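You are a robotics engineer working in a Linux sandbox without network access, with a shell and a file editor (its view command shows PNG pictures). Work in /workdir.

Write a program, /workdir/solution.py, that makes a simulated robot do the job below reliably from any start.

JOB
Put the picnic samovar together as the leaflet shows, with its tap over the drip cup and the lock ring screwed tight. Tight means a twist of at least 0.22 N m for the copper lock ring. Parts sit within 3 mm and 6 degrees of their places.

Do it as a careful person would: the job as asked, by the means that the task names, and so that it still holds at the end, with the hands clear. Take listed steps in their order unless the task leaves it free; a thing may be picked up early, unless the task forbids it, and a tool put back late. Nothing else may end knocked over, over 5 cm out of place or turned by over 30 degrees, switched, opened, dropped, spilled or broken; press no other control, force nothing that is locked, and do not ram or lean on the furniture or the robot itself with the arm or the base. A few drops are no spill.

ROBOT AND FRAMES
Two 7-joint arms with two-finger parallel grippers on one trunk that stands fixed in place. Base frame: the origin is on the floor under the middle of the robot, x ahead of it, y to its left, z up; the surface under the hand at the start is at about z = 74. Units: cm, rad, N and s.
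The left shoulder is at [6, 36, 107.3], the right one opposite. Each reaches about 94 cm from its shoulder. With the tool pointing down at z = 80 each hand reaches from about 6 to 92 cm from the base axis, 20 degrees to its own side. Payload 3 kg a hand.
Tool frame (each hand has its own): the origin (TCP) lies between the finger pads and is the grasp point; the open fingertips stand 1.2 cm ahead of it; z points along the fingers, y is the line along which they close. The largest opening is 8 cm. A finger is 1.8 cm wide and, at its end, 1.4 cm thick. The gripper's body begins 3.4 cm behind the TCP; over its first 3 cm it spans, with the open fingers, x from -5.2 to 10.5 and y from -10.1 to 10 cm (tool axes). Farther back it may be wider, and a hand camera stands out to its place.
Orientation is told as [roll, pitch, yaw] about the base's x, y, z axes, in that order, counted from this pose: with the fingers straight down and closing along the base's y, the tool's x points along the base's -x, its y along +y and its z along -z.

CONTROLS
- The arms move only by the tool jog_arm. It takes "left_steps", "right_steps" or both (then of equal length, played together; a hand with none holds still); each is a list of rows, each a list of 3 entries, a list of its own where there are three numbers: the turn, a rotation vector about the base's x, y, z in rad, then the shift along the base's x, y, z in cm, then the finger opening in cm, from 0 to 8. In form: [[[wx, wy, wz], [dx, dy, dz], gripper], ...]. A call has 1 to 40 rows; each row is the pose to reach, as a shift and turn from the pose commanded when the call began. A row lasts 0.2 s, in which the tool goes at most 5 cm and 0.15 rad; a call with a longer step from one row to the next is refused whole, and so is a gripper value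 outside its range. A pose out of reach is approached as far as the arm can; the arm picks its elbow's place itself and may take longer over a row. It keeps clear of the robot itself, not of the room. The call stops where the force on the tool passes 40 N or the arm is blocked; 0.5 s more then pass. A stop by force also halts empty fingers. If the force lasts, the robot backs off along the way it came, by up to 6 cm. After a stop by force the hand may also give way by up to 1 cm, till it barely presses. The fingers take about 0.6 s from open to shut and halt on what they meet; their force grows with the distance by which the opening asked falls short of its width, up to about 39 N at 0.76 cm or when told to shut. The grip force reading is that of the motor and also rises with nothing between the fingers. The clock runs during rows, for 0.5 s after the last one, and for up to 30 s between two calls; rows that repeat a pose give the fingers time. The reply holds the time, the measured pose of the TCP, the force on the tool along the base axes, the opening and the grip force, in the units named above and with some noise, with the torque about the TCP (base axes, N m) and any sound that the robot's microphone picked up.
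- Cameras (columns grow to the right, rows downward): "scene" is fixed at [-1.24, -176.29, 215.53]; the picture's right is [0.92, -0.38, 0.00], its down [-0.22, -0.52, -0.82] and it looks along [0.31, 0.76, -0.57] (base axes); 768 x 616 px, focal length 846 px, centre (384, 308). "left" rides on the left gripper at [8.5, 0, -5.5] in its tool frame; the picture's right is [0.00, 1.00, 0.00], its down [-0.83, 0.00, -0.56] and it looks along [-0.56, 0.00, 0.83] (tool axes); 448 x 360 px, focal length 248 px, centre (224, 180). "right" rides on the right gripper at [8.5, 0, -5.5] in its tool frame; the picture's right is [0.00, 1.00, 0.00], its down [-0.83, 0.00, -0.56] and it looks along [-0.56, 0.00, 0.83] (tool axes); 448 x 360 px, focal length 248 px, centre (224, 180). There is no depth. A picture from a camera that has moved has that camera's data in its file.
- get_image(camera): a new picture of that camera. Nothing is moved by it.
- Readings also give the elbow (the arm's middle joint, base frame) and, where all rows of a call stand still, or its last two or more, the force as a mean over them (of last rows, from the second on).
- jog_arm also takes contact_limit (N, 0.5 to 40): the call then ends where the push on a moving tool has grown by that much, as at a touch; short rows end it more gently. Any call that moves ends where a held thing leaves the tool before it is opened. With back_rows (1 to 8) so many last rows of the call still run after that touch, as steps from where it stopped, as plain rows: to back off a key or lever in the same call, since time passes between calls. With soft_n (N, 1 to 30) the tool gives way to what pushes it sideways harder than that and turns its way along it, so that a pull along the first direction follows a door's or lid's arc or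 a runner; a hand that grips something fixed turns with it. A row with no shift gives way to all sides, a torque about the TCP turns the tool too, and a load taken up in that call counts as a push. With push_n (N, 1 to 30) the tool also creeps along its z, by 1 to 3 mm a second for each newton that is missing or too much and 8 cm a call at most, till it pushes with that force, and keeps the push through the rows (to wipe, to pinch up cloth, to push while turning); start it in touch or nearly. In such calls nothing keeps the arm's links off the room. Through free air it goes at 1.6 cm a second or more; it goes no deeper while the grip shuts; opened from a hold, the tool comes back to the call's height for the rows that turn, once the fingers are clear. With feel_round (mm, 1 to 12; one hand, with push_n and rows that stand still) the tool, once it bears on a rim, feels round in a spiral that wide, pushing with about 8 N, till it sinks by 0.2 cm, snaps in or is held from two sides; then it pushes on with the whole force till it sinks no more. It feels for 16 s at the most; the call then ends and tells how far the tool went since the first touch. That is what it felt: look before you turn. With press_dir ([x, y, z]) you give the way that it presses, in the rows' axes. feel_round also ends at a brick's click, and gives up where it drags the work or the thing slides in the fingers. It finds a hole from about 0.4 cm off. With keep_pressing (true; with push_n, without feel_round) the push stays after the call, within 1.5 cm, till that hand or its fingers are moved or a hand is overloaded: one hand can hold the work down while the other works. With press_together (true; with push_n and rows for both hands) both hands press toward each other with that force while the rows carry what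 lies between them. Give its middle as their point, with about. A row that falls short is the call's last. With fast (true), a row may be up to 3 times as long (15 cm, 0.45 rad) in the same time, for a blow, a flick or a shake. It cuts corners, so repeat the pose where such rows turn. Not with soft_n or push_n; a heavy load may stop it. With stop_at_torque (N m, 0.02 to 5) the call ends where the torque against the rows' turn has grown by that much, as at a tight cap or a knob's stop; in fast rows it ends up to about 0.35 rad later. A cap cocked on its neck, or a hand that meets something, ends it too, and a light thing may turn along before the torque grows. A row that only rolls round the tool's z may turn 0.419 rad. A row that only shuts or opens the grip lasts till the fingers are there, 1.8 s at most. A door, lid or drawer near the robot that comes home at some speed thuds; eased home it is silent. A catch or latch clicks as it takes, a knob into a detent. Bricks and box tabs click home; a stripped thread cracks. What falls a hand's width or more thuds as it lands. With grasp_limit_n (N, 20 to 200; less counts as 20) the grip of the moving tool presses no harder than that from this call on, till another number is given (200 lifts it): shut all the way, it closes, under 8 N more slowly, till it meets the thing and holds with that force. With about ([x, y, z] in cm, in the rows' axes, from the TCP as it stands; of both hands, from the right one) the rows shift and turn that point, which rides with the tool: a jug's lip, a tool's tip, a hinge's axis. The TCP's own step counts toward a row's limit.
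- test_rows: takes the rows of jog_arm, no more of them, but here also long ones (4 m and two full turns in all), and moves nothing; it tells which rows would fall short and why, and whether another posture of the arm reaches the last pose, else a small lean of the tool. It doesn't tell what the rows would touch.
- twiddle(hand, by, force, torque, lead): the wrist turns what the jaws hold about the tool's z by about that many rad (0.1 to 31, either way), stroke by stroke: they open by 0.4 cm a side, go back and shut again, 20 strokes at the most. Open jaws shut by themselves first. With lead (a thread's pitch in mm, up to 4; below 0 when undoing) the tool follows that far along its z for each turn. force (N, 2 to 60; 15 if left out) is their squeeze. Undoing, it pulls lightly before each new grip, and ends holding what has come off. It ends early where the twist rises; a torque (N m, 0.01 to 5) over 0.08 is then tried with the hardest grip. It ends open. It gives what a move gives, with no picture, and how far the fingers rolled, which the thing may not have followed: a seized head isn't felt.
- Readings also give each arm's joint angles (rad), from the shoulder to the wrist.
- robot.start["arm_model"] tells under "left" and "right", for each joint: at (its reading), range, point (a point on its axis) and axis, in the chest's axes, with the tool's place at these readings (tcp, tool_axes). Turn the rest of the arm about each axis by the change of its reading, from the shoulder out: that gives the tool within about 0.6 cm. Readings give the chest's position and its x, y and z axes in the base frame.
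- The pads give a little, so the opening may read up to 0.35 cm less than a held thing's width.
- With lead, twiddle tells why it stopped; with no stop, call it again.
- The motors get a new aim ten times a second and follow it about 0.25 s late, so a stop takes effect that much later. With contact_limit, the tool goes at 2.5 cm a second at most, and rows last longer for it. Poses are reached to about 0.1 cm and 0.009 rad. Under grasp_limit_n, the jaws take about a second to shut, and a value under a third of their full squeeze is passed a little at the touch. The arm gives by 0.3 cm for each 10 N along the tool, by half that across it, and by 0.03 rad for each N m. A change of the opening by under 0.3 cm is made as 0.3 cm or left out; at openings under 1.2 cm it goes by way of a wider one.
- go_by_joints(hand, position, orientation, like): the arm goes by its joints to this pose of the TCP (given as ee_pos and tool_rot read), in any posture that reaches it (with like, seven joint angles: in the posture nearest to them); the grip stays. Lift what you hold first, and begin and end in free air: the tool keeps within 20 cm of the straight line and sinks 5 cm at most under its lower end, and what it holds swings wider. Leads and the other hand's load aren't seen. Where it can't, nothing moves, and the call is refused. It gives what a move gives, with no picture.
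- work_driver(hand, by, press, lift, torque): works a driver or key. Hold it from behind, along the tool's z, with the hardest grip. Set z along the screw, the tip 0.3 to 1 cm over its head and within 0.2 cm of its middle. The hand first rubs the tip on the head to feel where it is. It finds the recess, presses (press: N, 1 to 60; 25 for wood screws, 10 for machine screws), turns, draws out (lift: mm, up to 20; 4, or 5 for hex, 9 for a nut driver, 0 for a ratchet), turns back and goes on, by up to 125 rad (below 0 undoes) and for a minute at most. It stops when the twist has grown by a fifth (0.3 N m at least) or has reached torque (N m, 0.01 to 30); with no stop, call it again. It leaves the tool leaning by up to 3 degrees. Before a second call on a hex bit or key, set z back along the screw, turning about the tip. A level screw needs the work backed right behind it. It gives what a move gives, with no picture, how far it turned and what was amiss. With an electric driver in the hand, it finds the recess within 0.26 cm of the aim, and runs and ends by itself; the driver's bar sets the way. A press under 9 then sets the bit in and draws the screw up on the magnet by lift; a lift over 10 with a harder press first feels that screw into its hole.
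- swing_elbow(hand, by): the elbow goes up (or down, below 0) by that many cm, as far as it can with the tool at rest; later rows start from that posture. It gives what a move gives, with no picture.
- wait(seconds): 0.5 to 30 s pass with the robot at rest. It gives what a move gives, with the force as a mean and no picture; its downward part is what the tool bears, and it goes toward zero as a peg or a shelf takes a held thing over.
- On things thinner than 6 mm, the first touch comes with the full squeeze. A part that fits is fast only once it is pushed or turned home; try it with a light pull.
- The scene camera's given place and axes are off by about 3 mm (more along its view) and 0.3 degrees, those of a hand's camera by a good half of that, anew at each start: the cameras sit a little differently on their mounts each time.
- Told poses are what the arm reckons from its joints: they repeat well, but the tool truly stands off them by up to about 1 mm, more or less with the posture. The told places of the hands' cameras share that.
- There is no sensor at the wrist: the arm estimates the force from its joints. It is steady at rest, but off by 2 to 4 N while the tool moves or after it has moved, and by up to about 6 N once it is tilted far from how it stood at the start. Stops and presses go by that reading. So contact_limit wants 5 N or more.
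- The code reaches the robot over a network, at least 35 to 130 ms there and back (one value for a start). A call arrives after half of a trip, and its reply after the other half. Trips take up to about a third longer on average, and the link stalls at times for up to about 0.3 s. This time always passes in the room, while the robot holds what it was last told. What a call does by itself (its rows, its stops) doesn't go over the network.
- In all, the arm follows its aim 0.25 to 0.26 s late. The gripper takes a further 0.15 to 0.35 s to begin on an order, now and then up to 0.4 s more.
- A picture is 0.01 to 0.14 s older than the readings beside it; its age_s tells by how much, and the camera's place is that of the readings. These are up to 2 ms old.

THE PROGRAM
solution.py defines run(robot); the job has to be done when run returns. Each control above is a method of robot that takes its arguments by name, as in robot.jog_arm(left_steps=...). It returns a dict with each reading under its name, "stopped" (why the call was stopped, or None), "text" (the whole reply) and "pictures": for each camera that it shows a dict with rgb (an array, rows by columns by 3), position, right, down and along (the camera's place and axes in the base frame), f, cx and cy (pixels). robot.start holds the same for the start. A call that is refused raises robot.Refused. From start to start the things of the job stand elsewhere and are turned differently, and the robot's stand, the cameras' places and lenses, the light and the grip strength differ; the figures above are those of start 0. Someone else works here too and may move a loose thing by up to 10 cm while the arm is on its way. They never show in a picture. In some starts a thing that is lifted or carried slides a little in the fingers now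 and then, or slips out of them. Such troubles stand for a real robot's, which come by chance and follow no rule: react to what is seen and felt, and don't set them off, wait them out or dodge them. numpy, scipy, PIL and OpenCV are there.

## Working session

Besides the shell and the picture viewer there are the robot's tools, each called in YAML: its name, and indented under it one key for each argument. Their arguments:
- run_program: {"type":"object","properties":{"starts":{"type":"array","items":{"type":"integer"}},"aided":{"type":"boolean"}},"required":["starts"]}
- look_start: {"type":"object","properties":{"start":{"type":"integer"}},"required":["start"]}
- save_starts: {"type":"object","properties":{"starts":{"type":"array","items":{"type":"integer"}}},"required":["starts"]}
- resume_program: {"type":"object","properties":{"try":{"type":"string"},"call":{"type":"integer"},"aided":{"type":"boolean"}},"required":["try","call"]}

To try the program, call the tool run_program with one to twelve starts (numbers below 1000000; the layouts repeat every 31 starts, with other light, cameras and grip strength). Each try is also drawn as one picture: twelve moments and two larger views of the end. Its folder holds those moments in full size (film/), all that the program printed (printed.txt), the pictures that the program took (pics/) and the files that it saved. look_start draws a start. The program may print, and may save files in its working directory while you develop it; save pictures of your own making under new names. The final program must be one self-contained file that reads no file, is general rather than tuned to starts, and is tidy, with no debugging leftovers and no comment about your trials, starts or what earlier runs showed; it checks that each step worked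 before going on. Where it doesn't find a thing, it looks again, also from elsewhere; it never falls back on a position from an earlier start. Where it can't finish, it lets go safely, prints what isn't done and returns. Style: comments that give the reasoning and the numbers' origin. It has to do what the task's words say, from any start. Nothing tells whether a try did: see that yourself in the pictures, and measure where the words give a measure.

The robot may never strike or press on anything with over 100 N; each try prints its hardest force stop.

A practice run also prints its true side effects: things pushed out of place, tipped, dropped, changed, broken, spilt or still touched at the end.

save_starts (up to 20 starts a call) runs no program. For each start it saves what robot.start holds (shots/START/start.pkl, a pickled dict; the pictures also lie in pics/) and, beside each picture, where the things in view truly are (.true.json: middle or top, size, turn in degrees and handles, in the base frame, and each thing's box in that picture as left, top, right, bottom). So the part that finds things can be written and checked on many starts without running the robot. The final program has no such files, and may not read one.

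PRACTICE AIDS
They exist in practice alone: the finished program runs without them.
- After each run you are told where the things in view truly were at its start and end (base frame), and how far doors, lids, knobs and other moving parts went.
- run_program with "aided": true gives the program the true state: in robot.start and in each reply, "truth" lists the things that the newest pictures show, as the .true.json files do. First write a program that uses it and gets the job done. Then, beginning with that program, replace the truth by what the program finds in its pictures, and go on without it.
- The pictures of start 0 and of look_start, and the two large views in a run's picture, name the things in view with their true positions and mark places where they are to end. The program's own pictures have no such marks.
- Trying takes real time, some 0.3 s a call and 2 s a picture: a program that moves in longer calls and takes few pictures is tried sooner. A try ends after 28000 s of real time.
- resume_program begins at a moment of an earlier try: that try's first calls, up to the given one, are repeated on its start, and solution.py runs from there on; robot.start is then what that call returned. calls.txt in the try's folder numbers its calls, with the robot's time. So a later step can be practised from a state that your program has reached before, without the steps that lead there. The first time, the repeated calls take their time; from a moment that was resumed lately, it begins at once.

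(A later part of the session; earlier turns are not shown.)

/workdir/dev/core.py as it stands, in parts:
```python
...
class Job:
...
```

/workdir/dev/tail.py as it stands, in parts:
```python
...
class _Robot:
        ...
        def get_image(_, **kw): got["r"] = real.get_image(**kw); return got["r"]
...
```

```bash
cd /workdir && cat > dev/probe3.py <<'E'

def run(robot):
    job = Job(robot); arm, right = job.arms
    def state():
        t = robot.get_image(camera="left")["truth"]
        return [(o["name"].split()[-1], o["centre"], o["yaw"], o["tilt"]) for o in t if o["name"] in ("samovar tank", "copper lock ring", "tap key")]
    old = state(); print(old)
    for k in range(8):
        r = robot.wait(seconds=6)
        now = state(); print(k, r["right_contact_force"], r.get("heard"), "same" if now == old else now)
        if now != old: break
E
cat dev/core.py dev/probe3.py > solution.py; cat dev/exp_cage.py dev/exp_lib.py | cut -c1-220 | head -50
```

```text
import numpy as np
N={'samovar foot':'foot','samovar tank':'tank','iron grate':'grate','samovar ring lid':'lid','tap key':'key','copper lock ring':'ring','brass drip cup':'cup'}
L=open('log.txt','w')
def show(r,tag=''):
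    t={N[o['name']]:o for o in r.get('truth') or [] if o['name'] in N}
    print(tag, r['time'], *[f"{n}={o['centre']} y{o['yaw']:.0f} t{o['tilt']}" for n,o in t.items() if n in('key','tank','cup','ring','foot')], 'R',r['right_contact_force'],r['right_width'],'L',r['left_contact_force'],r['
    return r
def swing(robot,a,n,op,dz=0,**k):
    return show(robot.jog_arm(left_steps=[[[0,0,a*(i+1)/n],[0,0,dz*(i+1)/n],op] for i in range(n)],**k))
def run(robot):
    r=show(robot.start); p0=np.array(r['left_ee_pos'])
    robot.get_image(camera='scene')
    show(robot.jog_arm(right_steps=[[[0,0,0],[0,0,0],6.1]]*3),'cage')
    r=show(robot.jog_arm(left_steps=[[[0,0,0],[0,0,0],0]]*3,grasp_limit_n=20),'shut')
    for rep in range(60):
        for s in (1,-1):
            n=14
            rows=[[[0,0,s*4.1*(i+1)/n],[0,0,s*0.13*(i+1)/n],0] for i in range(n)]
            r=show(robot.jog_arm(left_steps=rows+rows[-1:],fast=True,stop_at_torque=0.5))
            if r['stopped']: print(r['stopped'],r['left_tool_rot'],rep,s); return
    print(r['left_ee_pos'],r['left_tool_rot'])
import pickle
np.set_printoptions(suppress=True,precision=2,linewidth=200)
def tool(at,yaw=0,pitch=0,roll=0): return frame(at,Rotation.from_euler('xyz',[roll,pitch,yaw]).as_matrix()@TOOL_DOWN)
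SHOTS=[]
class Arm:
    def __init__(s,robot,side):
        s.r,s.side=robot,side; s.take(robot.start); s.g=8.0 if s.width>7.8 else 0
    def take(s,r):
        s.last=r; h=s.side; a=r[h+'_tool_rot']; s.pose=tool(r[h+'_ee_pos'],a[2],a[1],a[0]); s.force=np.array(r[h+'_contact_force']); s.width=r[h+'_width']; return r
    def log(s,tag,r):
        h=s.side
        print(f"{tag:10s}",h[0],r['time'],r[h+'_ee_pos'],r[h+'_tool_rot'],'F',r[h+'_contact_force'],'T',r[h+'_torque'],'w',r[h+'_width'],r[h+'_gripper_force'],r['stopped'] or '',[l for l in r['text'].split('\n') if not l
    def go(s,*poses,g=None,v=4.0,w=0.13,hold=0,tag='',**kw):
        s.g=s.g if g is None else g; path=[]; a=s.pose
        for b in poses:
            d=b[:3,3]-a[:3,3]; rv=turn_vector(b[:3,:3]@a[:3,:3].T); n=max(1,int(np.ceil(max(np.linalg.norm(d)/v,np.linalg.norm(rv)/w))))
            path+=[frame(a[:3,3]+d*k/n,turn(rv*k/n)@a[:3,:3]) for k in range(1,n+1)]; a=b
        path+=[a]*hold
        for k in range(0,len(path),40):
            rows=[[turn_vector(p[:3,:3]@s.pose[:3,:3].T).tolist(),(p[:3,3]-s.pose[:3,3]).tolist(),s.g] for p in path[k:k+40]]
            r=s.take(s.r.jog_arm(**{s.side+'_steps':rows},**kw))
            if r['stopped']: break
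        s.log(tag,r); return r
    def grip(s,g,**kw): return s.go(s.pose,g=g,hold=2,tag='grip',**kw)
    def by(s,d,**kw): return s.go(shifted(s.pose,d),**kw)
    def over(s,p,z,**kw):
        a=s.pose.copy(); a[2,3]=max(z,a[2,3]); b=p.copy(); b[2,3]=max(z,p[2,3]); return s.go(a,b,p,**kw)
    def shot(s,tag='',cam=None,names=()):
        cam=cam or s.side; r=s.r.get_image(camera=cam); SHOTS.append(dict(r['pictures'][cam],tag=tag,cam=cam,truth=r.get('truth'),tool=s.pose.copy(),width=s.width)); pickle.dump(SHOTS,open('shots.pkl','wb'))
```

resume_program:
  try: "067_start141"
  call: 210
  aided: true

```text
start 141: the program ran to its end; ended at 381 s after 3 calls; force stops 0; side effects: none; picture: runs/076_start141/film.png
truly, at the start (base frame, cm): samovar foot middle [68.9, -6.4, 77.0], turned -92.0 degrees; ash drawer middle [64.5, -27.6, 75.6], turned -89.0 degrees; samovar tank middle [77.2, 31.0, 82.5], turned -93.0 degrees; iron grate middle [72.4, 18.8, 76.0], turned -93.0 degrees; samovar ring lid middle [83.1, -37.9, 75.9], turned -89.0 degrees; tap key middle [63.4, 19.3, 77.2], turned -93.0 degrees; brass drip cup middle [63.3, 26.3, 75.9], turned -93.0 degrees; samovar crown middle [73.1, -40.0, 76.1], turned -89.0 degrees; blue china cover middle [64.6, -39.7, 76.1], turned -89.0 degrees; blue china pot middle [77.5, -25.8, 77.5], turned -89.0 degrees; copper lock ring middle [63.5, 34.8, 75.2], turned -93.0 degrees; samovar tank tray middle [73.9, 27.2, 74.9], turned -93.0 degrees; china teapot tray middle [74.5, -32.0, 74.7], turned -89.0 degrees
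truly, at the end (base frame, cm): samovar foot middle [69.0, 0.3, 77.0], turned -98.0 degrees; samovar tank middle [70.5, 0.2, 87.1], turned -97.0 degrees; samovar ring lid middle [73.4, -0.2, 91.2], turned -52.0 degrees; tap key middle [64.9, 0.8, 84.4], turned -107.0 degrees; brass drip cup middle [62.4, 1.1, 75.7], turned -175.0 degrees; samovar crown middle [73.1, -40.0, 76.1], turned -89.0 degrees; blue china cover middle [64.6, -39.7, 76.1], turned -89.0 degrees; blue china pot middle [77.5, -25.8, 77.5], turned -89.0 degrees; copper lock ring middle [73.3, -0.2, 93.6], turned 12.0 degrees; china teapot tray middle [74.5, -32.0, 74.7], turned -89.0 degrees; samovar leaflet middle [104.3, -7.2, 87.3], turned -94.0 degrees; samovar tank tray middle [73.9, 27.2, 74.9], turned -93.0 degrees
[('tank', [70.4, 0.0, 87.1], -97.0, 0), ('key', [64.8, 0.7, 84.4], -98.0, 0), ('ring', [73.3, -0.3, 93.6], 12.0, 0)]
0 [1.4, 0.8, -1.0] None [('tank', [70.5, 0.2, 87.1], -97.0, 0), ('key', [64.9, 0.8, 84.4], -107.0, 0), ('ring', [73.3, -0.2, 93.6], 12.0, 0)]
```

```bash
cd /workdir && sed 's/    old = state(); print(old)/    right.fingers_to(7.5); old = state(); print(old)/' dev/probe3.py > dev/probe4.py; cat dev/core.py dev/probe4.py > solution.py
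```

```text
(no output)
```

resume_program:
  try: "067_start141"
  call: 210
  aided: true

```text
start 141: the program ran to its end; ended at 429 s after 18 calls; force stops 0; side effects: none; picture: runs/077_start141/film.png
truly, at the start (base frame, cm): samovar foot middle [68.9, -6.4, 77.0], turned -92.0 degrees; ash drawer middle [64.5, -27.6, 75.6], turned -89.0 degrees; samovar tank middle [77.2, 31.0, 82.5], turned -93.0 degrees; iron grate middle [72.4, 18.8, 76.0], turned -93.0 degrees; samovar ring lid middle [83.1, -37.9, 75.9], turned -89.0 degrees; tap key middle [63.4, 19.3, 77.2], turned -93.0 degrees; brass drip cup middle [63.3, 26.3, 75.9], turned -93.0 degrees; samovar crown middle [73.1, -40.0, 76.1], turned -89.0 degrees; blue china cover middle [64.6, -39.7, 76.1], turned -89.0 degrees; blue china pot middle [77.5, -25.8, 77.5], turned -89.0 degrees; copper lock ring middle [63.5, 34.8, 75.2], turned -93.0 degrees; samovar tank tray middle [73.9, 27.2, 74.9], turned -93.0 degrees; china teapot tray middle [74.5, -32.0, 74.7], turned -89.0 degrees
truly, at the end (base frame, cm): samovar foot middle [69.0, 0.3, 77.0], turned -98.0 degrees; samovar tank middle [70.4, 0.0, 87.1], turned -97.0 degrees; samovar ring lid middle [73.3, -0.4, 91.2], turned -52.0 degrees; tap key middle [64.8, 0.7, 84.4], turned -98.0 degrees; brass drip cup middle [62.4, 1.1, 75.7], turned -175.0 degrees; samovar crown middle [73.1, -40.0, 76.1], turned -89.0 degrees; blue china cover middle [64.6, -39.7, 76.1], turned -89.0 degrees; blue china pot middle [77.5, -25.8, 77.5], turned -89.0 degrees; copper lock ring middle [73.3, -0.3, 93.6], turned 12.0 degrees; china teapot tray middle [74.5, -32.0, 74.7], turned -89.0 degrees; samovar leaflet middle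 [104.3, -7.2, 87.3], turned -94.0 degrees; samovar tank tray middle [73.9, 27.2, 74.9], turned -93.0 degrees
[('tank', [70.4, 0.0, 87.1], -97.0, 0), ('key', [64.8, 0.7, 84.4], -98.0, 0), ('ring', [73.3, -0.3, 93.6], 12.0, 0)]
0 [1.4, 0.7, -0.9] None same
1 [1.4, 0.7, -0.9] None same
2 [1.4, 0.8, -0.8] None same
3 [1.4, 0.7, -0.9] None same
4 [1.4, 0.8, -0.9] None same
5 [1.5, 0.8, -0.9] None same
6 [1.5, 0.8, -0.9] None same
7 [1.4, 0.6, -1.0] None same
```

```bash
cd /workdir && cp dev/solution_v2.py solution.py && md5sum solution.py && wc -l src/*.py && grep -n "def " src/g_job.py
```

```text
5665c7973a624c14014bcb8afb9589ab  solution.py
    27 src/a_head.py
   306 src/b_geom.py
   124 src/c_parts.py
   382 src/d_sight.py
   131 src/e_arm.py
   489 src/f_table.py
   697 src/g_job.py
  2156 total
12:def shows_in_seat(name, seen):
18:    def __init__(self, robot):
26:    def travel(self, arm, goal, opening=None):
34:    def park(self, arm):
42:    def other(self, arm):
45:    def hover(self, name, plan):
52:    def view_from(self, tool, arm=None):
65:    def front_view(self, arm):
69:    def circle(self, shape, pose, yaws=(-1.1, 0, 1.1)):
75:    def survey(self):
100:    def find_trays(self, views):
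112:    def confirm(self, views):
130:    def find_parts(self, views, fresh):
148:    def study(self, name, views):
180:    def locate(self, name, views, slide, load=(), least=DOUBTFUL):
192:    def recognise(self, name, view):
210:    def astray(self, view, names, least=CHANCE):
212:        def missed(name):
219:    def locate_held(self, arm, view):
235:    def take(self, name, goal):
252:    def grasp(self, name, plan, least=DOUBTFUL):
255:        def over(height):
280:    def draw_out(self, arm):
293:    def let_go(self, arm, z):
302:    def set_down(self, arm, tool, z):
308:    def tool_for(self, arm, goal, planned):
315:    def shift(self, name, spot):
333:    def put_back(self, arm):
342:    def put(self, arm, goal):
352:        def tool(offset):
355:        def way():
358:        def is_home():
361:        def measure(slide):
385:    def sight_in_seat(self, name, views, depth=0.0):
399:    def check_seat(self, name, views):
409:    def square(self, name, look):
419:    def turn_back(self, name, askew):
434:    def sweep_key(self, side):
449:    def inspect(self, name, arm):
460:    def stand_foot(self):
474:    def draw_foot(self, site):
481:        def tool(lean, height):
498:    def stand_up(self, name):
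506:    def assemble(self, name):
523:    def hold_tank(self, arm, grasp, ahead):
544:    def tank_squared(self, ahead=0.0):
558:    def twist(self, arm):
565:    def screw(self, arm, holder):
574:        def tool(angle, height=0.0):
605:    def tighten(self):
617:    def recheck_tap(self):
622:    def review(self):
634:    def free_hands(self):
649:    def take_stock(self):
661:    def open_steps(self):
669:    def run(self):
687:def run(robot):
```

```bash
cd /workdir && cat src/g_job.py
```

```text
# ---------------------------------------------------------------- the job

SURE, DOUBTFUL = 0.42, 0.3  # supports: a part's true outline gets 0.5 to 0.9, a wrong one about CHANCE
# Places of the TCP, 30 cm over the table. The first three show all of it; the others look behind things.
LOOKOUTS = [(60, -32), (60, 30), (60, 1), (64, -52), (64, 52), (70, -16), (70, 16), (50, -12), (50, 12)]
TWIST = 0.37  # N m: the 0.22 asked for, and 2.5 times the noise of a difference of two readings
STROKE = 4.1  # rad of the wrist's 5.7, well clear of its stops
ASKEW = np.radians(3)  # a part turned by more is set right: half of what the task allows
TRIES = 7  # for each of the leaflet's steps


def shows_in_seat(name, seen):
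    """An empty seat's own edges lend a part up to 0.33 of support. The grate, deep in shade, may get little more."""
    return seen.support > (DOUBTFUL if name == "grate" else SURE)


class Job:
    def __init__(self, robot):
        self.robot, self.table = robot, Table()
        self.arms = [Arm(robot, side, self.table.traces) for side in ("left", "right")]
        self.site = None    # where the foot was last found to stand well
        self.tight = False  # whether the lock ring has taken its twist

    # ------------------------------------------------------------ getting about

    def travel(self, arm, goal, opening=None):
        """Straight up, across and straight down."""
        way = self.table.route(arm, goal, opening or arm.width)
        if way[0][2, 3] > arm.pose[2, 3] + 0.5:
            arm.move(way[0], step=2.0 if arm.held else 3.0, rest=0)
        arm.move(*way[1:], opening=opening, step=3.0 if arm.held else 4.0, rest=0)
        arm.move(goal, step=2.0)

    def park(self, arm):
        """Takes a hand back to its own side, off the table."""
        place = tool_at((46, 40 * arm.sign, TABLE + 31))
        if np.linalg.norm((place - arm.pose)[:3, 3]) > 3:
            self.travel(arm, place)
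        if arm.swivelled:
            arm.unswivel()

    def other(self, arm):
        return self.arms[arm is self.arms[0]]

    def hover(self, name, plan):
        """Brings the open fingers 5 cm over a part, the other hand being out of the way."""
        self.park(self.other(plan.arm))
        pose = self.table.poses[name]
        place = hovering(name, pose, pose @ plan.grasp, plan.back)
        self.travel(plan.arm, plan.arm.within_reach(place), opening=plan.opening)

    def view_from(self, tool, arm=None):
        """A view with the tool at that pose, or as near it as reach and room allow."""
        arm = arm or self.arms[int(tool[1, 3] < 0)]
        if abs(self.other(arm).pose[1, 3] - tool[1, 3]) < 45:
            self.park(self.other(arm))
        if arm.swivelled:
            self.park(arm)
        tool = arm.within_reach(tool)
        while clearance(skin_of([(PALM, tool), *fingers(tool, 8)], 1.0), self.table.obstacles()) < 2:
            tool = arm.within_reach(shifted(tool, (-0.5, 0, 1)))
        self.travel(arm, tool, opening=8)
        return arm.look()

    def front_view(self, arm):
        """A view from over the drip cup, which shows the foot, the tank and its tap together."""
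        return self.view_from(self.table.poses["foot"] @ tool_at((-13, 0, 27)), arm)

    def circle(self, shape, pose, yaws=(-1.1, 0, 1.1)):
        """Close views of a thing from several sides; from this height it is in the middle of the picture."""
        return [self.view_from(tool_at(carry(pose, shape.middle) + UP * (7 + shape.radius), yaw)) for yaw in yaws]

    # ------------------------------------------------------------ finding things

    def survey(self):
        """Looks over the whole table, from more and more places while something is missing."""
        table, wanted, views, searched = self.table, self.table.due(), [], 0
        trusted = set() if table.poses else set(PARTS)  # before anything has happened, all parts stand upright
        for x, y in LOOKOUTS:
            views.append(self.view_from(tool_at((x, y, TABLE + 30))))
            # The parts' heights go by the trays, so these have to be known first.
            if len(views) >= 3 and (searched or self.find_trays(views)):
                if not searched:
                    self.confirm(views)
                    trusted |= set(table.poses) - {wanted}
                self.find_parts(views, views[searched:])
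                searched = len(views)
                if len(table.poses) == len(PARTS):
                    break
        if not searched:
            raise Mishap("the two trays are nowhere to be seen")
        if "foot" not in table.poses:
            raise Mishap("the foot is nowhere to be seen")
        for name in sorted(set(PARTS) - {"foot", *table.seated}, key=lambda name: -SHAPES[name].radius):
            if name not in trusted or name not in table.poses:
                self.study(name, views)
        if wanted not in table.poses:
            raise Mishap(f"the {wanted} is nowhere to be seen")

    def find_trays(self, views):
        """Tells whether the views show both trays. Their rims are faint and partly hidden, so less support will do."""
        found = [search(view, TRAY, headings(TRAY, np.pi), Table().ground, []) for view in views]
        poses = self.table.trays + [pose for merit, pose in found if merit > DOUBTFUL]
        trays = []
        for seen in sorted((fit(views, TRAY, pose, resting(TRAY, pose, 0.4)) for pose in poses), key=weight)[::-1]:
            if seen.support > DOUBTFUL and all(np.linalg.norm((seen.pose - tray)[:2, 3]) > 26 for tray in trays):
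                trays.append(at_height(seen.pose, TABLE))
        if len(trays) >= 2:
            self.table.trays = trays[:2]
        return len(trays) >= 2

    def confirm(self, views):
        """Finds the samovar again, and forgets the loose parts that are not where they were."""
        table = self.table
        if table.seated:
            shape, pose, others = table.samovar(), table.poses["foot"], table.things(*table.seated)
            seen = fit(views, shape, pose, resting(shape, pose, 0.4), others)
            if seen.support < SURE:
                merit, pose = max((search(view, shape, headings(shape), table.ground, []) for view in views),
                                  key=lambda entry: entry[0])
                if merit > seen.support:
                    seen = fit(views, shape, pose, resting(shape, pose, 0.4), others)
            table.set("foot", at_height(seen.pose, TABLE))
        for name in table.loose():
            pose = table.traces[name] = table.poses.pop(name)
            seen = fit(views, SHAPES[name], pose, resting(SHAPES[name], pose, 0.2), table.things())
            if seen.support > SURE and seen.share > 0.3:
                table.poses[name] = at_height(seen.pose, pose[2, 3])

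    def find_parts(self, views, fresh):
        """Searches the fresh views for missing parts that stand upright, and judges what it finds by all views."""
        table = self.table
        # The large parts come first, so that their edges can't be taken for the small ones'.
        for names in (("foot", "tank", "lid", "pot"), PARTS, PARTS):
            found, others = [], table.things()
            known = {*table.poses, *["key"] * len(table.stands)}  # the key can stand nowhere but in its stand
            for name, view in itertools.product([name for name in names if name not in known], fresh):
                shape, span = (KEY_IN_STAND, np.pi) if name == "key" else (SHAPES[name], 2 * np.pi)
                merit, pose = search(view, shape, headings(shape, span), table.ground, others)
                if merit > SURE:
                    seen = fit(views, shape, pose, resting(shape, pose, 0.2), others)
                    found.append((merit + 2 * seen.support, name, table.grounded(name, seen.pose)))
            for _, name, pose in sorted(found, key=lambda entry: -entry[0]):
                if name not in table.poses and table.possible(name, pose):
                    table.poses[name] = pose
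                    table.stands += [pose] * (name == "key")

    def study(self, name, views):
        """Looks closely at each place where a part may be, till it is found, lying in whatever way.

        These are: where it seems to stand, where it was last known, its seat, where the views show its colour."""
        table, shape = self.table, SHAPES[name]
        guesses = [table.poses.pop(name)] if name in table.poses else []
        if name in table.traces and not (guesses and apart(shape, guesses[0], table.traces[name]) < 2):
            guesses.append(table.grounded(name, table.traces[name]))
        seat = table.seat(name) if name in table.begun() else None
        guesses += [seat] * (seat is not None)
        guesses += [frame(at - shape.middle) for at in stray_places(views, shape, table.ground, table.things())[:3]]
        for guess in guesses:
            close, middle, screens = self.circle(shape, guess), carry(guess, shape.middle), table.screens()
            if guess is seat:  # there it lies in front of the samovar, which must not be masked out
                poses = tumbled(close, shape, middle, lambda points: seat[2, 3], [])
            else:
                strays = stray_places(close, shape, table.ground, table.things())
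                places = [middle] + [place for place in strays if np.linalg.norm(place - middle) < 12][:1]
                poses = [pose for place in places for pose in tumbled(close, shape, place, table.level, screens)]
            sightings = [fit(close, shape, pose, adrift(shape, 0.25), screens) for pose in (guess, *poses)]
            if name in SPOUTED and (body := max(sightings, key=weight)).support > CHANCE:
                spread = [0.1, 0.1, 0.1, 0.01, 0.01, 0.15]  # only the turn round its own axis is left open
                sightings += [fit(close, shape, body.pose @ upright(0, 0, 0, spin), spread, screens, about=body.pose)
                              for spin in SWINGS]
            # Most parts land upright, and the dark drawer looks much the same upside down.
            for seen in sorted(sightings, key=lambda seen: -weight(seen) * (1 + 0.1 * (tilt_of(seen.pose) < TOPPLED))):
                pose = table.settled(name, seen.pose)
                home = seat is not None and table.imagine(**{name: pose}).in_seat(name)
                if shows_in_seat(name, seen) if home else seen.support > SURE and table.possible(name, pose, screens):
                    table.poses[name] = pose
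                    return

    def locate(self, name, views, slide, load=(), least=DOUBTFUL):
        """Measures a part anew, near where it was last seen. Standing, its height is known better than seen."""
        shape, pose = SHAPES[name], self.table.poses[name]
        toppled = self.table.toppled(name)
        seen = fit(views, shape, pose, adrift(shape, slide / 2) if toppled else resting(shape, pose, slide),
                   [*self.table.things(name), *load])
        if seen.share > 0.15:  # else it is too well hidden to tell anything
            if seen.support < least:
                raise Mishap(f"the {name} is not where it was")
            self.table.set(name, at_height(seen.pose, pose[2, 3]) if not toppled else seen.pose)
        return seen

    def recognise(self, name, view):
        """Makes sure from close by of what was seen from afar: which part it is, and which way it faces."""
        table = self.table
        seen, others = self.locate(name, [view], 0.35), table.things(name)
        pose = table.poses[name]
        if name in table.seated or table.toppled(name):
            return seen
        if name in SPOUTED:  # a tap in view is worth over 100 points; without it the headings tie
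            table.poses[name] = at_height(righted(view, SHAPES[name], seen, others, 50).pose, pose[2, 3])
        for rival in LOOKALIKES * (name in LOOKALIKES):
            if rival != name and rival not in table.seated:
                better = fit([view], SHAPES[rival], pose, resting(SHAPES[rival], pose, 0.5), others)
                if better.support > seen.support + 0.15:
                    table.poses[rival] = table.grounded(rival, better.pose)
                    del table.poses[name]
                    raise Mishap(f"what was taken for the {name} is the {rival}")
        return seen

    def astray(self, view, names, least=CHANCE):
        """Those of the parts that should be in full view, and are not to be seen there."""
        def missed(name):
            shape, pose = SHAPES[name], self.table.poses[name]
            seen = fit([view], shape, pose, resting(shape, pose, 0.25), self.table.things(name))
            return seen.share > 0.7 and seen.support < least

        return [name for name in names if missed(name)]

    def locate_held(self, arm, view):
        """Measures the held part anew. Between the pads it mostly slides along them and tips round their axis."""
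        shape, expected = SHAPES[arm.held], arm.pose @ arm.grip
        firm, slid = (fit([view], shape, expected, spread, self.table.things(), about=arm.pose)
                      for spread in ([0.06, 0.04, 0.06, 0.005, 0.01, 0.01],
                                     [0.35, 0.05, 0.45, 0.2 / shape.radius, 0.1, 0.04]))
        # While it sits firmly, its height is known better from where it was taken than by sight.
        seen = firm._replace(pose=at_height(firm.pose, expected[2, 3]))
        if slid.support > firm.support + 0.06 or abs(firm.pose[2, 3] - expected[2, 3]) > 0.25:
            seen = slid
        if seen.support < DOUBTFUL:
            raise Mishap(f"the {arm.held} has shifted in the fingers")
        arm.grip = inverse(arm.pose) @ seen.pose

    # ------------------------------------------------------------ taking and placing

    def take(self, name, goal):
        """Grasps and lifts a part so that it can go to the goal, after moving aside what is in the way."""
        table = self.table
        for _ in range(5):
            plan = table.plan(name, goal, self.arms)
            if not plan.arm:
                self.shift(*table.aside(name, goal, self.arms))
                continue
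            self.hover(name, plan)
            expected = table.poses[name]
            seen = self.recognise(name, plan.arm.look())
            if apart(SHAPES[name], expected, table.poses[name]) < 1.0:
                self.grasp(name, plan, max(DOUBTFUL, 0.6 * seen.support))
                self.draw_out(plan.arm)
                return plan
        raise Mishap(f"the {name} can't be got at")

    def grasp(self, name, plan, least=DOUBTFUL):
        table, arm = self.table, plan.arm

        def over(height):
            return arm.within_reach(shifted(table.poses[name] @ plan.grasp, plan.back * height))

        # Someone may move the part at any time, so it is looked for again just over it and between the fingers.
        for height in (headroom(name, table.poses[name], over(0)) + 0.8, 0):
            if arm.feel(over(height), 8) and arm.pose[2, 3] > over(height + 0.25)[2, 3]:
< truncated lines 261-400 >
...    """Makes sure that a part sits in its seat; tells by how much it is turned there."""
        table = self.table
        pose = self.sight_in_seat(name, views)
        if not table.imagine(**{name: pose}).in_seat(name):
            table.poses[name] = pose
            raise Mishap(f"the {name} sits off its seat")
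        table.set(name, upright(*pose[:2, 3], table.seat(name)[2, 3], heading_of(pose)))
        return heading_of(table.off_seat(name))

    def square(self, name, look):
        """Checks a part in the views that look() gives, and turns it in its seat while it is askew."""
        for turns_left in (3, 2, 1, 0):
            askew = self.check_seat(name, look())
            if abs(askew) < ASKEW * (1 if turns_left else 2):
                return
            if turns_left:
                self.turn_back(name, askew)
        raise Mishap(f"the {name} stays askew")

    def turn_back(self, name, askew):
        table = self.table
        if name == "tank" and "ring" in table.seated:  # which covers the chimney
            with self.tank_squared():
                return
        plan = table.plan(name, table.poses[name], self.arms)
        if plan.arm:
            self.hover(name, plan)
            self.grasp(name, plan)
            axis = frame((plan.arm.pose @ plan.arm.grip)[:3, 3])
            plan.arm.move(axis @ upright(0, 0, 0, -askew) @ inverse(axis) @ plan.arm.pose, step=0.5)
            self.let_go(plan.arm, table.seat(name)[2, 3])
        elif name == "key":
            self.sweep_key(np.sign(askew))

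    def sweep_key(self, side):
        """Brings round a key that is turned by over 0.7 rad, where the palm would meet the tank in grasping it.

        The shut fingertips pass 0.85 cm in front of its axis, toward that side, and take the bow's front edge
        along till it is within 0.5 rad of square. At this lean their corner is 1.33 cm ahead of the TCP."""
        table = self.table
        start, end = (table.seat("key") @ tool_at((-0.85 - 1.33, side * y, 4.6), pitch=-0.45) for y in (-3, 1))
        arm = min(self.arms, key=lambda arm: table.awkwardness(arm, start, 0, table.things(), 0))
        self.park(self.other(arm))
        self.travel(arm, start @ frame((0, 0, -4)), opening=0)
        for pose in (start, end):
            if arm.feel(pose):
                raise Mishap("the fingers met something beside the key")
        arm.move(end @ frame((0, 0, -4)), step=1.5)

    def inspect(self, name, arm):
        """The key's thin bow shows its heading only from the side; the tank's shows best beside the foot's."""
        if name == "key":
            self.square(name, lambda: self.circle(SHAPES[name], self.table.poses[name], (-1, 1)))
        elif name == "tank":
            self.square(name, lambda: [self.front_view(arm)])
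        elif name == "pot":
            self.square(name, lambda: self.circle(SHAPES[name], self.table.poses[name], [0]))
        else:
            self.check_seat(name, [arm.look()] if arm else self.circle(SHAPES[name], self.table.poses[name], [0]))

    def stand_foot(self):
        """Shifts the foot, if it stands where the hands would lack room or reach."""
        table = self.table
        if self.site is None or apart(SHAPES["foot"], self.site, table.poses["foot"]) > 1.5:
            site = table.site(self.arms)
            if not table.imagine(set(table.loose()) - {"foot"}).plan("foot", site, self.arms).arm:
                self.draw_foot(site)
                site = table.site(self.arms)
            if apart(SHAPES["foot"], site, table.poses["foot"]) > 0.5:
                self.shift("foot", site)
                arm = min(self.arms, key=lambda arm: np.linalg.norm((arm.pose - site)[:2, 3]))
                self.locate("foot", [self.front_view(arm)], 0.3)
            self.site = table.poses["foot"]

    def draw_foot(self, site):
        """Slides a foot whose socket is out of reach lengthwise toward its site, the fingertips in the cup's ring."""
        table = self.table
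        length = min(-(inverse(table.poses["foot"]) @ site)[0, 3], 11)
        if length < 2 or "cup" in table.seated:
            return

        def tool(lean, height):
            tips = table.seat("cup")[:3, 3] + UP * (height + 0.9 * abs(np.sin(lean)))
            return tool_at(tips, 0, lean) @ frame((0, 0, -1.2))

        arm, lean = min(itertools.product(self.arms, LEANS), key=lambda way: 10 * abs(way[1])
                        + table.awkwardness(way[0], tool(way[1], 1), 0, table.things(), 4))
        self.park(self.other(arm))
        self.travel(arm, arm.within_reach(tool(lean, 5)), opening=0)
        self.locate("foot", [arm.look()], 0.3)
        arm.move(tool(lean, 1), step=1.0)
        arm.feel(tool(lean, -0.5))
        # Without the push the arm's give would lift the fingertips out of the ring, in which they have 1 cm of play.
        pull = -table.poses["foot"][:3, 0]
        arm.move(shifted(arm.pose, length * pull), step=0.3, push_n=6)
        table.poses["foot"] = shifted(table.poses["foot"], (length - 1) * pull)
        self.survey()

    def stand_up(self, name):
        """Sets a toppled part upright. One that lies upside down needs a first round to get onto its side."""
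        for _ in range(4):
            if not self.table.toppled(name):
                return
            self.shift(name, None)
        raise Mishap(f"the {name} won't stand up")

    def assemble(self, name):
        table, arm = self.table, None
        if name not in table.poses:
            self.survey()
        if "tank" not in table.seated:  # till then the foot can still be taken by its socket
            self.stand_foot()
        if name != "foot":
            if not (table.in_seat(name) and (name == "key" or abs(heading_of(table.off_seat(name))) < 0.3)):
                if name != "key":  # which hardly stands by itself, and goes from where it lies into the tap
                    self.stand_up(name)
                plan = self.take(name, table.seat(name))
                arm = plan.arm
                self.put(arm, plan.goal)
                self.let_go(arm, table.seat(name)[2, 3])
            self.inspect(name, arm)
        table.seated.append(name)

    def hold_tank(self, arm, grasp, ahead):
        """Turns the tank by the handle on this arm's side till its tap is over the cup, or that many rad past it.

        The fingers then stay 0.2 cm off the handle's ends. So they bar the tank from turning, but don't strain
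        it in its socket, from which it would come free with a jolt."""
        table = self.table
        self.travel(arm, table.poses["tank"] @ grasp @ frame((0, 0, -6)), opening=8)
        self.locate("tank", [arm.look()], 0.25)
        tool = table.poses["tank"] @ grasp
        arm.move(tool @ frame((0, 0, -3)), step=1.5, rest=0)
        if arm.feel(tool, 8) and np.linalg.norm((tool - arm.pose)[:3, 3]) > 0.6:
            raise Mishap("the fingers met something at the tank's handle")
        arm.fingers_to(HANDLE_LENGTH - 0.36)  # which presses with about 19 N
        if abs(arm.width - HANDLE_LENGTH) > 0.2:
            raise Mishap("the fingers missed the tank's handle")
        square = upright(*table.poses["tank"][:3, 3], heading_of(table.poses["foot"]) + ahead)
        arm.move(square @ grasp, step=0.3)
        table.set("tank", square)
        arm.fingers_to(HANDLE_LENGTH + 0.45)

    @contextlib.contextmanager
    def tank_squared(self, ahead=0.0):
        """Has one hand square the tank and keep it so; gives the arm that is left for the ring, and the holding one."""
        cost, arm, holder, handle = self.table.plan_twist(self.arms)
        if cost == np.inf:
            raise Mishap("the hands have no room at the tank")
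        self.park(arm)
        try:
            self.hold_tank(holder, handle, ahead)
            yield arm, holder
        finally:
            holder.fingers_to(8)
            holder.move(holder.pose @ frame((0, 0, -6)), step=1.5, rest=0)
            self.park(holder)

    def twist(self, arm):
        """Winds the ring a little farther and lets go; tells by how much the wrist's torque fell with that."""
        arm.move(arm.pose @ upright(0, 0, 0, 0.08), step=0.3, rest=3)  # half of it takes up the give of arms and pads
        wound = arm.torque[2]
        arm.fingers_to(6.5)
        return wound - arm.torque[2]

    def screw(self, arm, holder):
        """Turns the ring down in strokes of the wrist, till it takes the twist.

        The lid is a hard stop, and a fast stroke into it would jolt the loose parts out of their seats. So the
        last rad is slow, and the grip so light that the pads slip by 0.7 N m. The torque that the joints
        tell is off by up to 0.3 N m in motion, so a stop only counts once twist() has borne it out at rest."""
        table, lead, start = self.table, RING_PITCH / (2 * np.pi), 0
        first = arm.bearing(table.poses["ring"]) + arm.sign * np.mean(arm.TWIST) + STROKE / 2

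        def tool(angle, height=0.0):
            return tool_at(table.poses["ring"][:3, 3] + PARTS["ring"].hold + UP * height, first - angle)

        self.travel(arm, arm.within_reach(tool(0, 6)), opening=7.5)
        try:
            self.locate("ring", [arm.look()], 0.1, holder.things())
            arm.move(tool(0, 2), step=1.5)
            arm.feel(tool(0), 8)
            for squeeze in [20] * 12 + [200] * 6:  # the thread's three turns take six strokes; 200 is no limit
                arm.move(arm.pose, opening=0, rest=2, grasp_limit_n=squeeze)
                if abs(arm.width - PARTS["ring"].width) > 0.35:
                    raise Mishap("the fingers missed the lock ring")
                left = (table.poses["ring"][2, 3] - table.seat("ring")[2, 3] + RING_TRAVEL) / lead
                fast = left > 1.5
                angles = np.linspace(start, min(STROKE, start + left - 1) if fast else STROKE, 5)[1:]
                pace = dict(step=10, fast=True, stop_at_torque=0.5) if fast else dict(step=1.3, stop_at_torque=0.25)
                stopped = arm.move(*(tool(angle, -lead * (angle - start)) for angle in angles), **pace)
                tight = stopped and self.twist(arm) > TWIST
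                end = first - arm.angles(arm.pose)[0]
                table.poses["ring"] = shifted(table.poses["ring"], -UP * lead * min(end - start, left))
                if tight:
                    return
                if (start := end) > STROKE - 0.5:
                    arm.fingers_to(7.5)
                    arm.move(*(tool(angle) for angle in np.linspace(end, 0, 5)[1:]), step=4.5)
                    start = 0
            raise Mishap("the lock ring does not come tight")
        finally:
            arm.move(arm.pose, opening=7.5, rest=2, grasp_limit_n=200)
            arm.move(shifted(arm.pose, UP * 0.5), arm.within_reach(shifted(arm.pose, UP * 6)), step=1.5)

    def tighten(self):
        """Screws the ring down with one hand, while the other keeps the tank from turning along."""
        table = self.table
        self.check_seat("tank", [self.front_view(None)])
        # The twist will take the tank back by 0.06 rad: its handle's play between the fingers, and the arm's give.
        with self.tank_squared(ahead=0.06) as (arm, holder):
            self.screw(arm, holder)
        if self.sight_in_seat("ring", [arm.look()], RING_TRAVEL)[2, 3] > table.seat("ring")[2, 3] - RING_TRAVEL / 2:
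            raise Mishap("the lock ring has not come down on the lid")
        self.tight = True
        self.recheck_tap()

    def recheck_tap(self):
        """Whatever shakes the tank may turn it, or jolt its key round or out."""
        self.inspect("tank", None)
        self.table.reopen("key")

    def review(self):
        """A last look at the whole samovar with the hand well clear of it; in doubt, from both sides too."""
        doubted = PARTS
        for yaw in (0, 0.6, -0.6):
            side = self.table.poses["foot"] @ upright(0, 0, 0, yaw)
            doubted = self.astray(self.view_from(side @ tool_at((-25, 0, 28), pitch=-0.5)), doubted, DOUBTFUL)
            if not doubted:
                return
        raise Mishap(f"the {doubted[0]} is no longer to be seen in its seat")

    # ------------------------------------------------------------ the whole

    def free_hands(self):
        """Sets down what a hand still holds, if need be right where it is, and raises the hands off the work."""
        for arm in self.arms:
            with contextlib.suppress(Mishap):
                if arm.held:
                    self.put_back(arm)
            if arm.held:
                arm.held = None
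                with contextlib.suppress(Mishap):
                    arm.feel(at_height(arm.pose, TABLE))
                arm.fingers_to(min(arm.width + 2, 8))
            with contextlib.suppress(Mishap):
                rise = np.clip(TABLE + 30 - arm.pose[2, 3], 0, 12)
                arm.move(shifted(arm.pose, UP * min(rise, 1)), arm.within_reach(shifted(arm.pose, UP * rise)), step=2.0)

    def take_stock(self):
        """Looks round after a mishap, and opens the steps of those parts again that a falling one may have knocked."""
        table = self.table
        self.survey()
        name = table.due()
        if name in ("pot", "cover") and np.linalg.norm(table.off_seat(name)[:3, 3]) > 4:
            table.reopen(PARTS[name].on)
        if "tank" not in table.seated:
            table.reopen("cup")
        elif self.tight:
            self.recheck_tap()

    def open_steps(self):
        """The leaflet's steps that are still to do, as (words, method)."""
        for name in PARTS:
            if name not in self.table.seated:
                yield f"placing the {name}", functools.partial(self.assemble, name)
            if name == "ring" and not self.tight:
                yield "tightening the lock ring", self.tighten

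    def run(self):
        """Does the first open step till none is left. After a mishap it frees the hands and takes stock first."""
        mishaps, unsure = collections.Counter(), False
        while steps := list(self.open_steps()):
            words, step = steps[0]
            try:
                (self.take_stock if unsure else step)()
                unsure = False
            except (Mishap, self.robot.Refused) as mishap:
                mishaps[words] += 1
                if mishaps[words] == TRIES:
                    raise
                print(f"{mishap}; trying again")
                self.free_hands()
                unsure = True
        self.review()


def run(robot):
    job = Job(robot)
    try:
        job.run()
    except Exception as trouble:  # whatever it is, the hands have to let go safely
        undone = ", ".join(words for words, _ in job.open_steps()) or "the last check"
        print(f"Not done: {undone} ({trouble})")
        with contextlib.suppress(Mishap, robot.Refused):
            job.free_hands()
            for arm in job.arms:
                job.park(arm)
```

```bash
cd /workdir && sed -n 258,402p src/g_job.py
```

```text
        # Someone may move the part at any time, so it is looked for again just over it and between the fingers.
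        for height in (headroom(name, table.poses[name], over(0)) + 0.8, 0):
            if arm.feel(over(height), 8) and arm.pose[2, 3] > over(height + 0.25)[2, 3]:
                raise Mishap(f"the fingers met something over the {name}")
            view = arm.look()
            self.locate(name, [view], 0.1, least=least if height else DOUBTFUL)
        if moved := self.astray(view, {"foot", *table.loose()}):
            raise Mishap(f"the {moved[0]} is not where it was")
        if np.linalg.norm((over(0) - arm.pose)[:3, 3]) > 0.15:
            arm.feel(over(0), 8)
        with contextlib.suppress(Mishap):  # a part that is jammed may set off a force stop, and yet be held
            arm.fingers_to(0)
        narrowest, widest = (plan.width - 0.3, plan.width + 0.3) if plan.usual else (0.2, plan.width + 0.5)
        if not narrowest < arm.width < widest:
            arm.fingers_to(plan.opening)
            raise Mishap(f"the fingers missed the {name}")
        pose = table.poses[name]
        arm.held, arm.grip, arm.source = name, inverse(arm.pose) @ pose, (pose, arm.pose, plan.opening)
        arm.grip[1, 3] -= (arm.grip @ plan.grasp)[1, 3]  # closing has drawn it to the middle between the pads
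        if name not in table.seated:
            del table.poses[name]

    def draw_out(self, arm):
        """Raises the held part slowly out of whatever it stands in: the key's stand is 1.2 cm deep."""
        if arm.held == "drawer":  # it can't rise while it is part way in its slot
            seat = self.table.seat("drawer")
            x, y, _ = (inverse(seat) @ arm.pose @ arm.grip)[:3, 3] - PARTS["drawer"].entry
            if abs(x) < 1 and 0 < y < 8:
                arm.move(shifted(arm.pose, -y * seat[:3, 1]), step=0.5, rest=0)
        arm.move(arm.within_reach(shifted(arm.pose, UP * 1.5)), step=0.7, rest=0)
        if (slide := self.table.way_out(arm)).any():  # from under a handle, say; nor is it to be put back there
            arm.move(arm.within_reach(shifted(arm.pose, slide)), step=0.7, rest=0)
            home, tool, opening = arm.source
            arm.source = shifted(home, slide), shifted(tool, slide), opening

    def let_go(self, arm, z):
        """Opens the fingers and draws them up; the part settles at that height, and upright if it nearly is."""
        name, pose = arm.held, arm.pose @ arm.grip
        room = headroom(name, pose, arm.pose)
        self.table.set(name, upright(*pose[:2, 3], z, heading_of(pose)) if tilt_of(pose) < 0.4 else at_height(pose, z))
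        arm.held = None
        arm.fingers_to(arm.source[2])
        arm.move(shifted(arm.pose, UP * 0.5), arm.within_reach(shifted(arm.pose, UP * (room + 4))), step=1.5)

    def set_down(self, arm, tool, z):
        """Lowers the held part with the tool at that pose, till the ground bears it."""
        arm.move(arm.within_reach(shifted(tool, UP * 1.2)), step=0.7)
        arm.feel(arm.within_reach(shifted(tool, UP * -0.6)), 12 if arm.held == "foot" else 6)  # the foot weighs 13 N
        self.let_go(arm, z)

    def tool_for(self, arm, goal, planned):
        """The tool's pose that gives the held part that pose; the planned one where it can't make up for a tip."""
        tool, others = goal @ inverse(arm.grip), self.table.things(arm.held)
        if self.table.awkwardness(arm, tool, arm.width, others, 2) < np.inf and arm.can_follow(shifted(tool, UP)):
            return tool
        return planned

    def shift(self, name, spot):
        """Moves a part to another place on the table; a toppled one, with no place given, to where it can stand."""
        table, plan = self.table, self.take(name, spot)
        arm, tool = plan.arm, plan.goal @ inverse(plan.arm.grip)
        if name == "foot":  # it stays between the trays, and passes over their rims at this height
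            arm.move(arm.within_reach(shifted(tool, UP * 2.0)), step=1.0)
        else:
            self.travel(arm, arm.within_reach(shifted(tool, UP * 2.5)))
            with contextlib.suppress(Mishap):
                self.locate_held(arm, arm.look())
                tool = self.tool_for(arm, plan.goal, tool)
        self.set_down(arm, tool, plan.goal[2, 3])
        if not plan.usual:
            table.traces[name] = table.poses.pop(name)
            self.study(name, [])
            if name not in table.poses:
                raise Mishap(f"the {name} has rolled away")

    def put_back(self, arm):
        """Sets the held part down where it came from."""
        home, tool, _ = arm.source
        if arm.held not in self.table.seated:
            self.draw_out(arm)
            tool = self.tool_for(arm, home, tool)
            self.travel(arm, arm.within_reach(shifted(tool, UP * 2.5)))
        self.set_down(arm, tool, home[2, 3])

    def put(self, arm, goal):
        """Brings the held part into its seat, measuring both anew on the way down."""
        table, name, part = self.table, arm.held, PARTS[arm.held]
        inward, views = -unit(part.entry), []
        spin = upright(0, 0, 0, heading_of(goal) - heading_of(table.seat(name)))
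        # A part that stops on its seat's rim is short by the entry's whole depth; heights are known to 0.15 cm.
        home = np.clip(np.linalg.norm(part.entry) / 3, 0.2, 0.3)
        # The drawer is slid in 0.08 cm over its floor, which is half of its play.
        start, lift = (0.4 * UP, 0 * UP) if part.entry[2] else (0.08 * UP, 0.08 * UP)

        def tool(offset):
            return table.seat(name) @ frame(offset) @ spin @ inverse(arm.grip)

        def way():
            return table.seat(name)[:3, :3] @ inward

        def is_home():
            return (tool(0 * UP) - arm.pose)[:3, 3] @ way() < home

        def measure(slide):
            views.append(arm.look())
            self.locate_held(arm, views[-1])
            self.locate(part.on, views[-2:], slide, [(SHAPES[name], arm.pose @ arm.grip)])

        self.travel(arm, arm.within_reach(tool(part.entry + 3.5 * UP)))
        measure(0.2)
        for attempt in range(3):
            arm.move(tool(part.entry + 0.9 * UP), step=1.0)
            measure(0.08)
            arm.move(tool(part.entry + start), step=0.5)
            for limit in (6, 10):
                arm.feel(tool(0.6 * inward + lift), limit)
                if is_home():
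                    return
            if attempt:
                arm.move(arm.pose, rest=3, push_n=10, feel_round=3, press_dir=way().tolist())
                if is_home():
                    return
            arm.move(tool(part.entry + start), step=0.7, rest=0)
        raise Mishap(f"the {name} does not go into its seat")

    # ------------------------------------------------------------ the leaflet's steps

    def sight_in_seat(self, name, views, depth=0.0):
        """The pose in which the views show a part that should be in its seat, or that much deeper."""
        table, shape = self.table, SHAPES[name]
        self.locate(PARTS[name].on, views, 0.1)
        expected = upright(*(table.seat(name)[:3, 3] - depth * UP), heading_of(table.poses[name]))
        spread = [0.15, 0.15, 0.15, 0.02, 0.02, 1e-4 if shape.round else 0.4 / shape.radius]
        # Any jolt of the tank may spin the key, and a push of under 1 N at the tap turns the tank.
        spins = {"key": ANY[:12], "tank": np.arange(-2, 3) * 0.1}.get(name, ONE)
        seen = max((fit(views, shape, expected @ upright(0, 0, 0, spin), spread, table.things(name)) for spin in spins),
                   key=weight)
        if not shows_in_seat(name, seen):
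            raise Mishap(f"the {name} is not to be seen in its seat")
        return seen.pose

    def check_seat(self, name, views):
        """Makes sure that a part sits in its seat; tells by how much it is turned there."""
        table = self.table
        pose = self.sight_in_seat(name, views)
```

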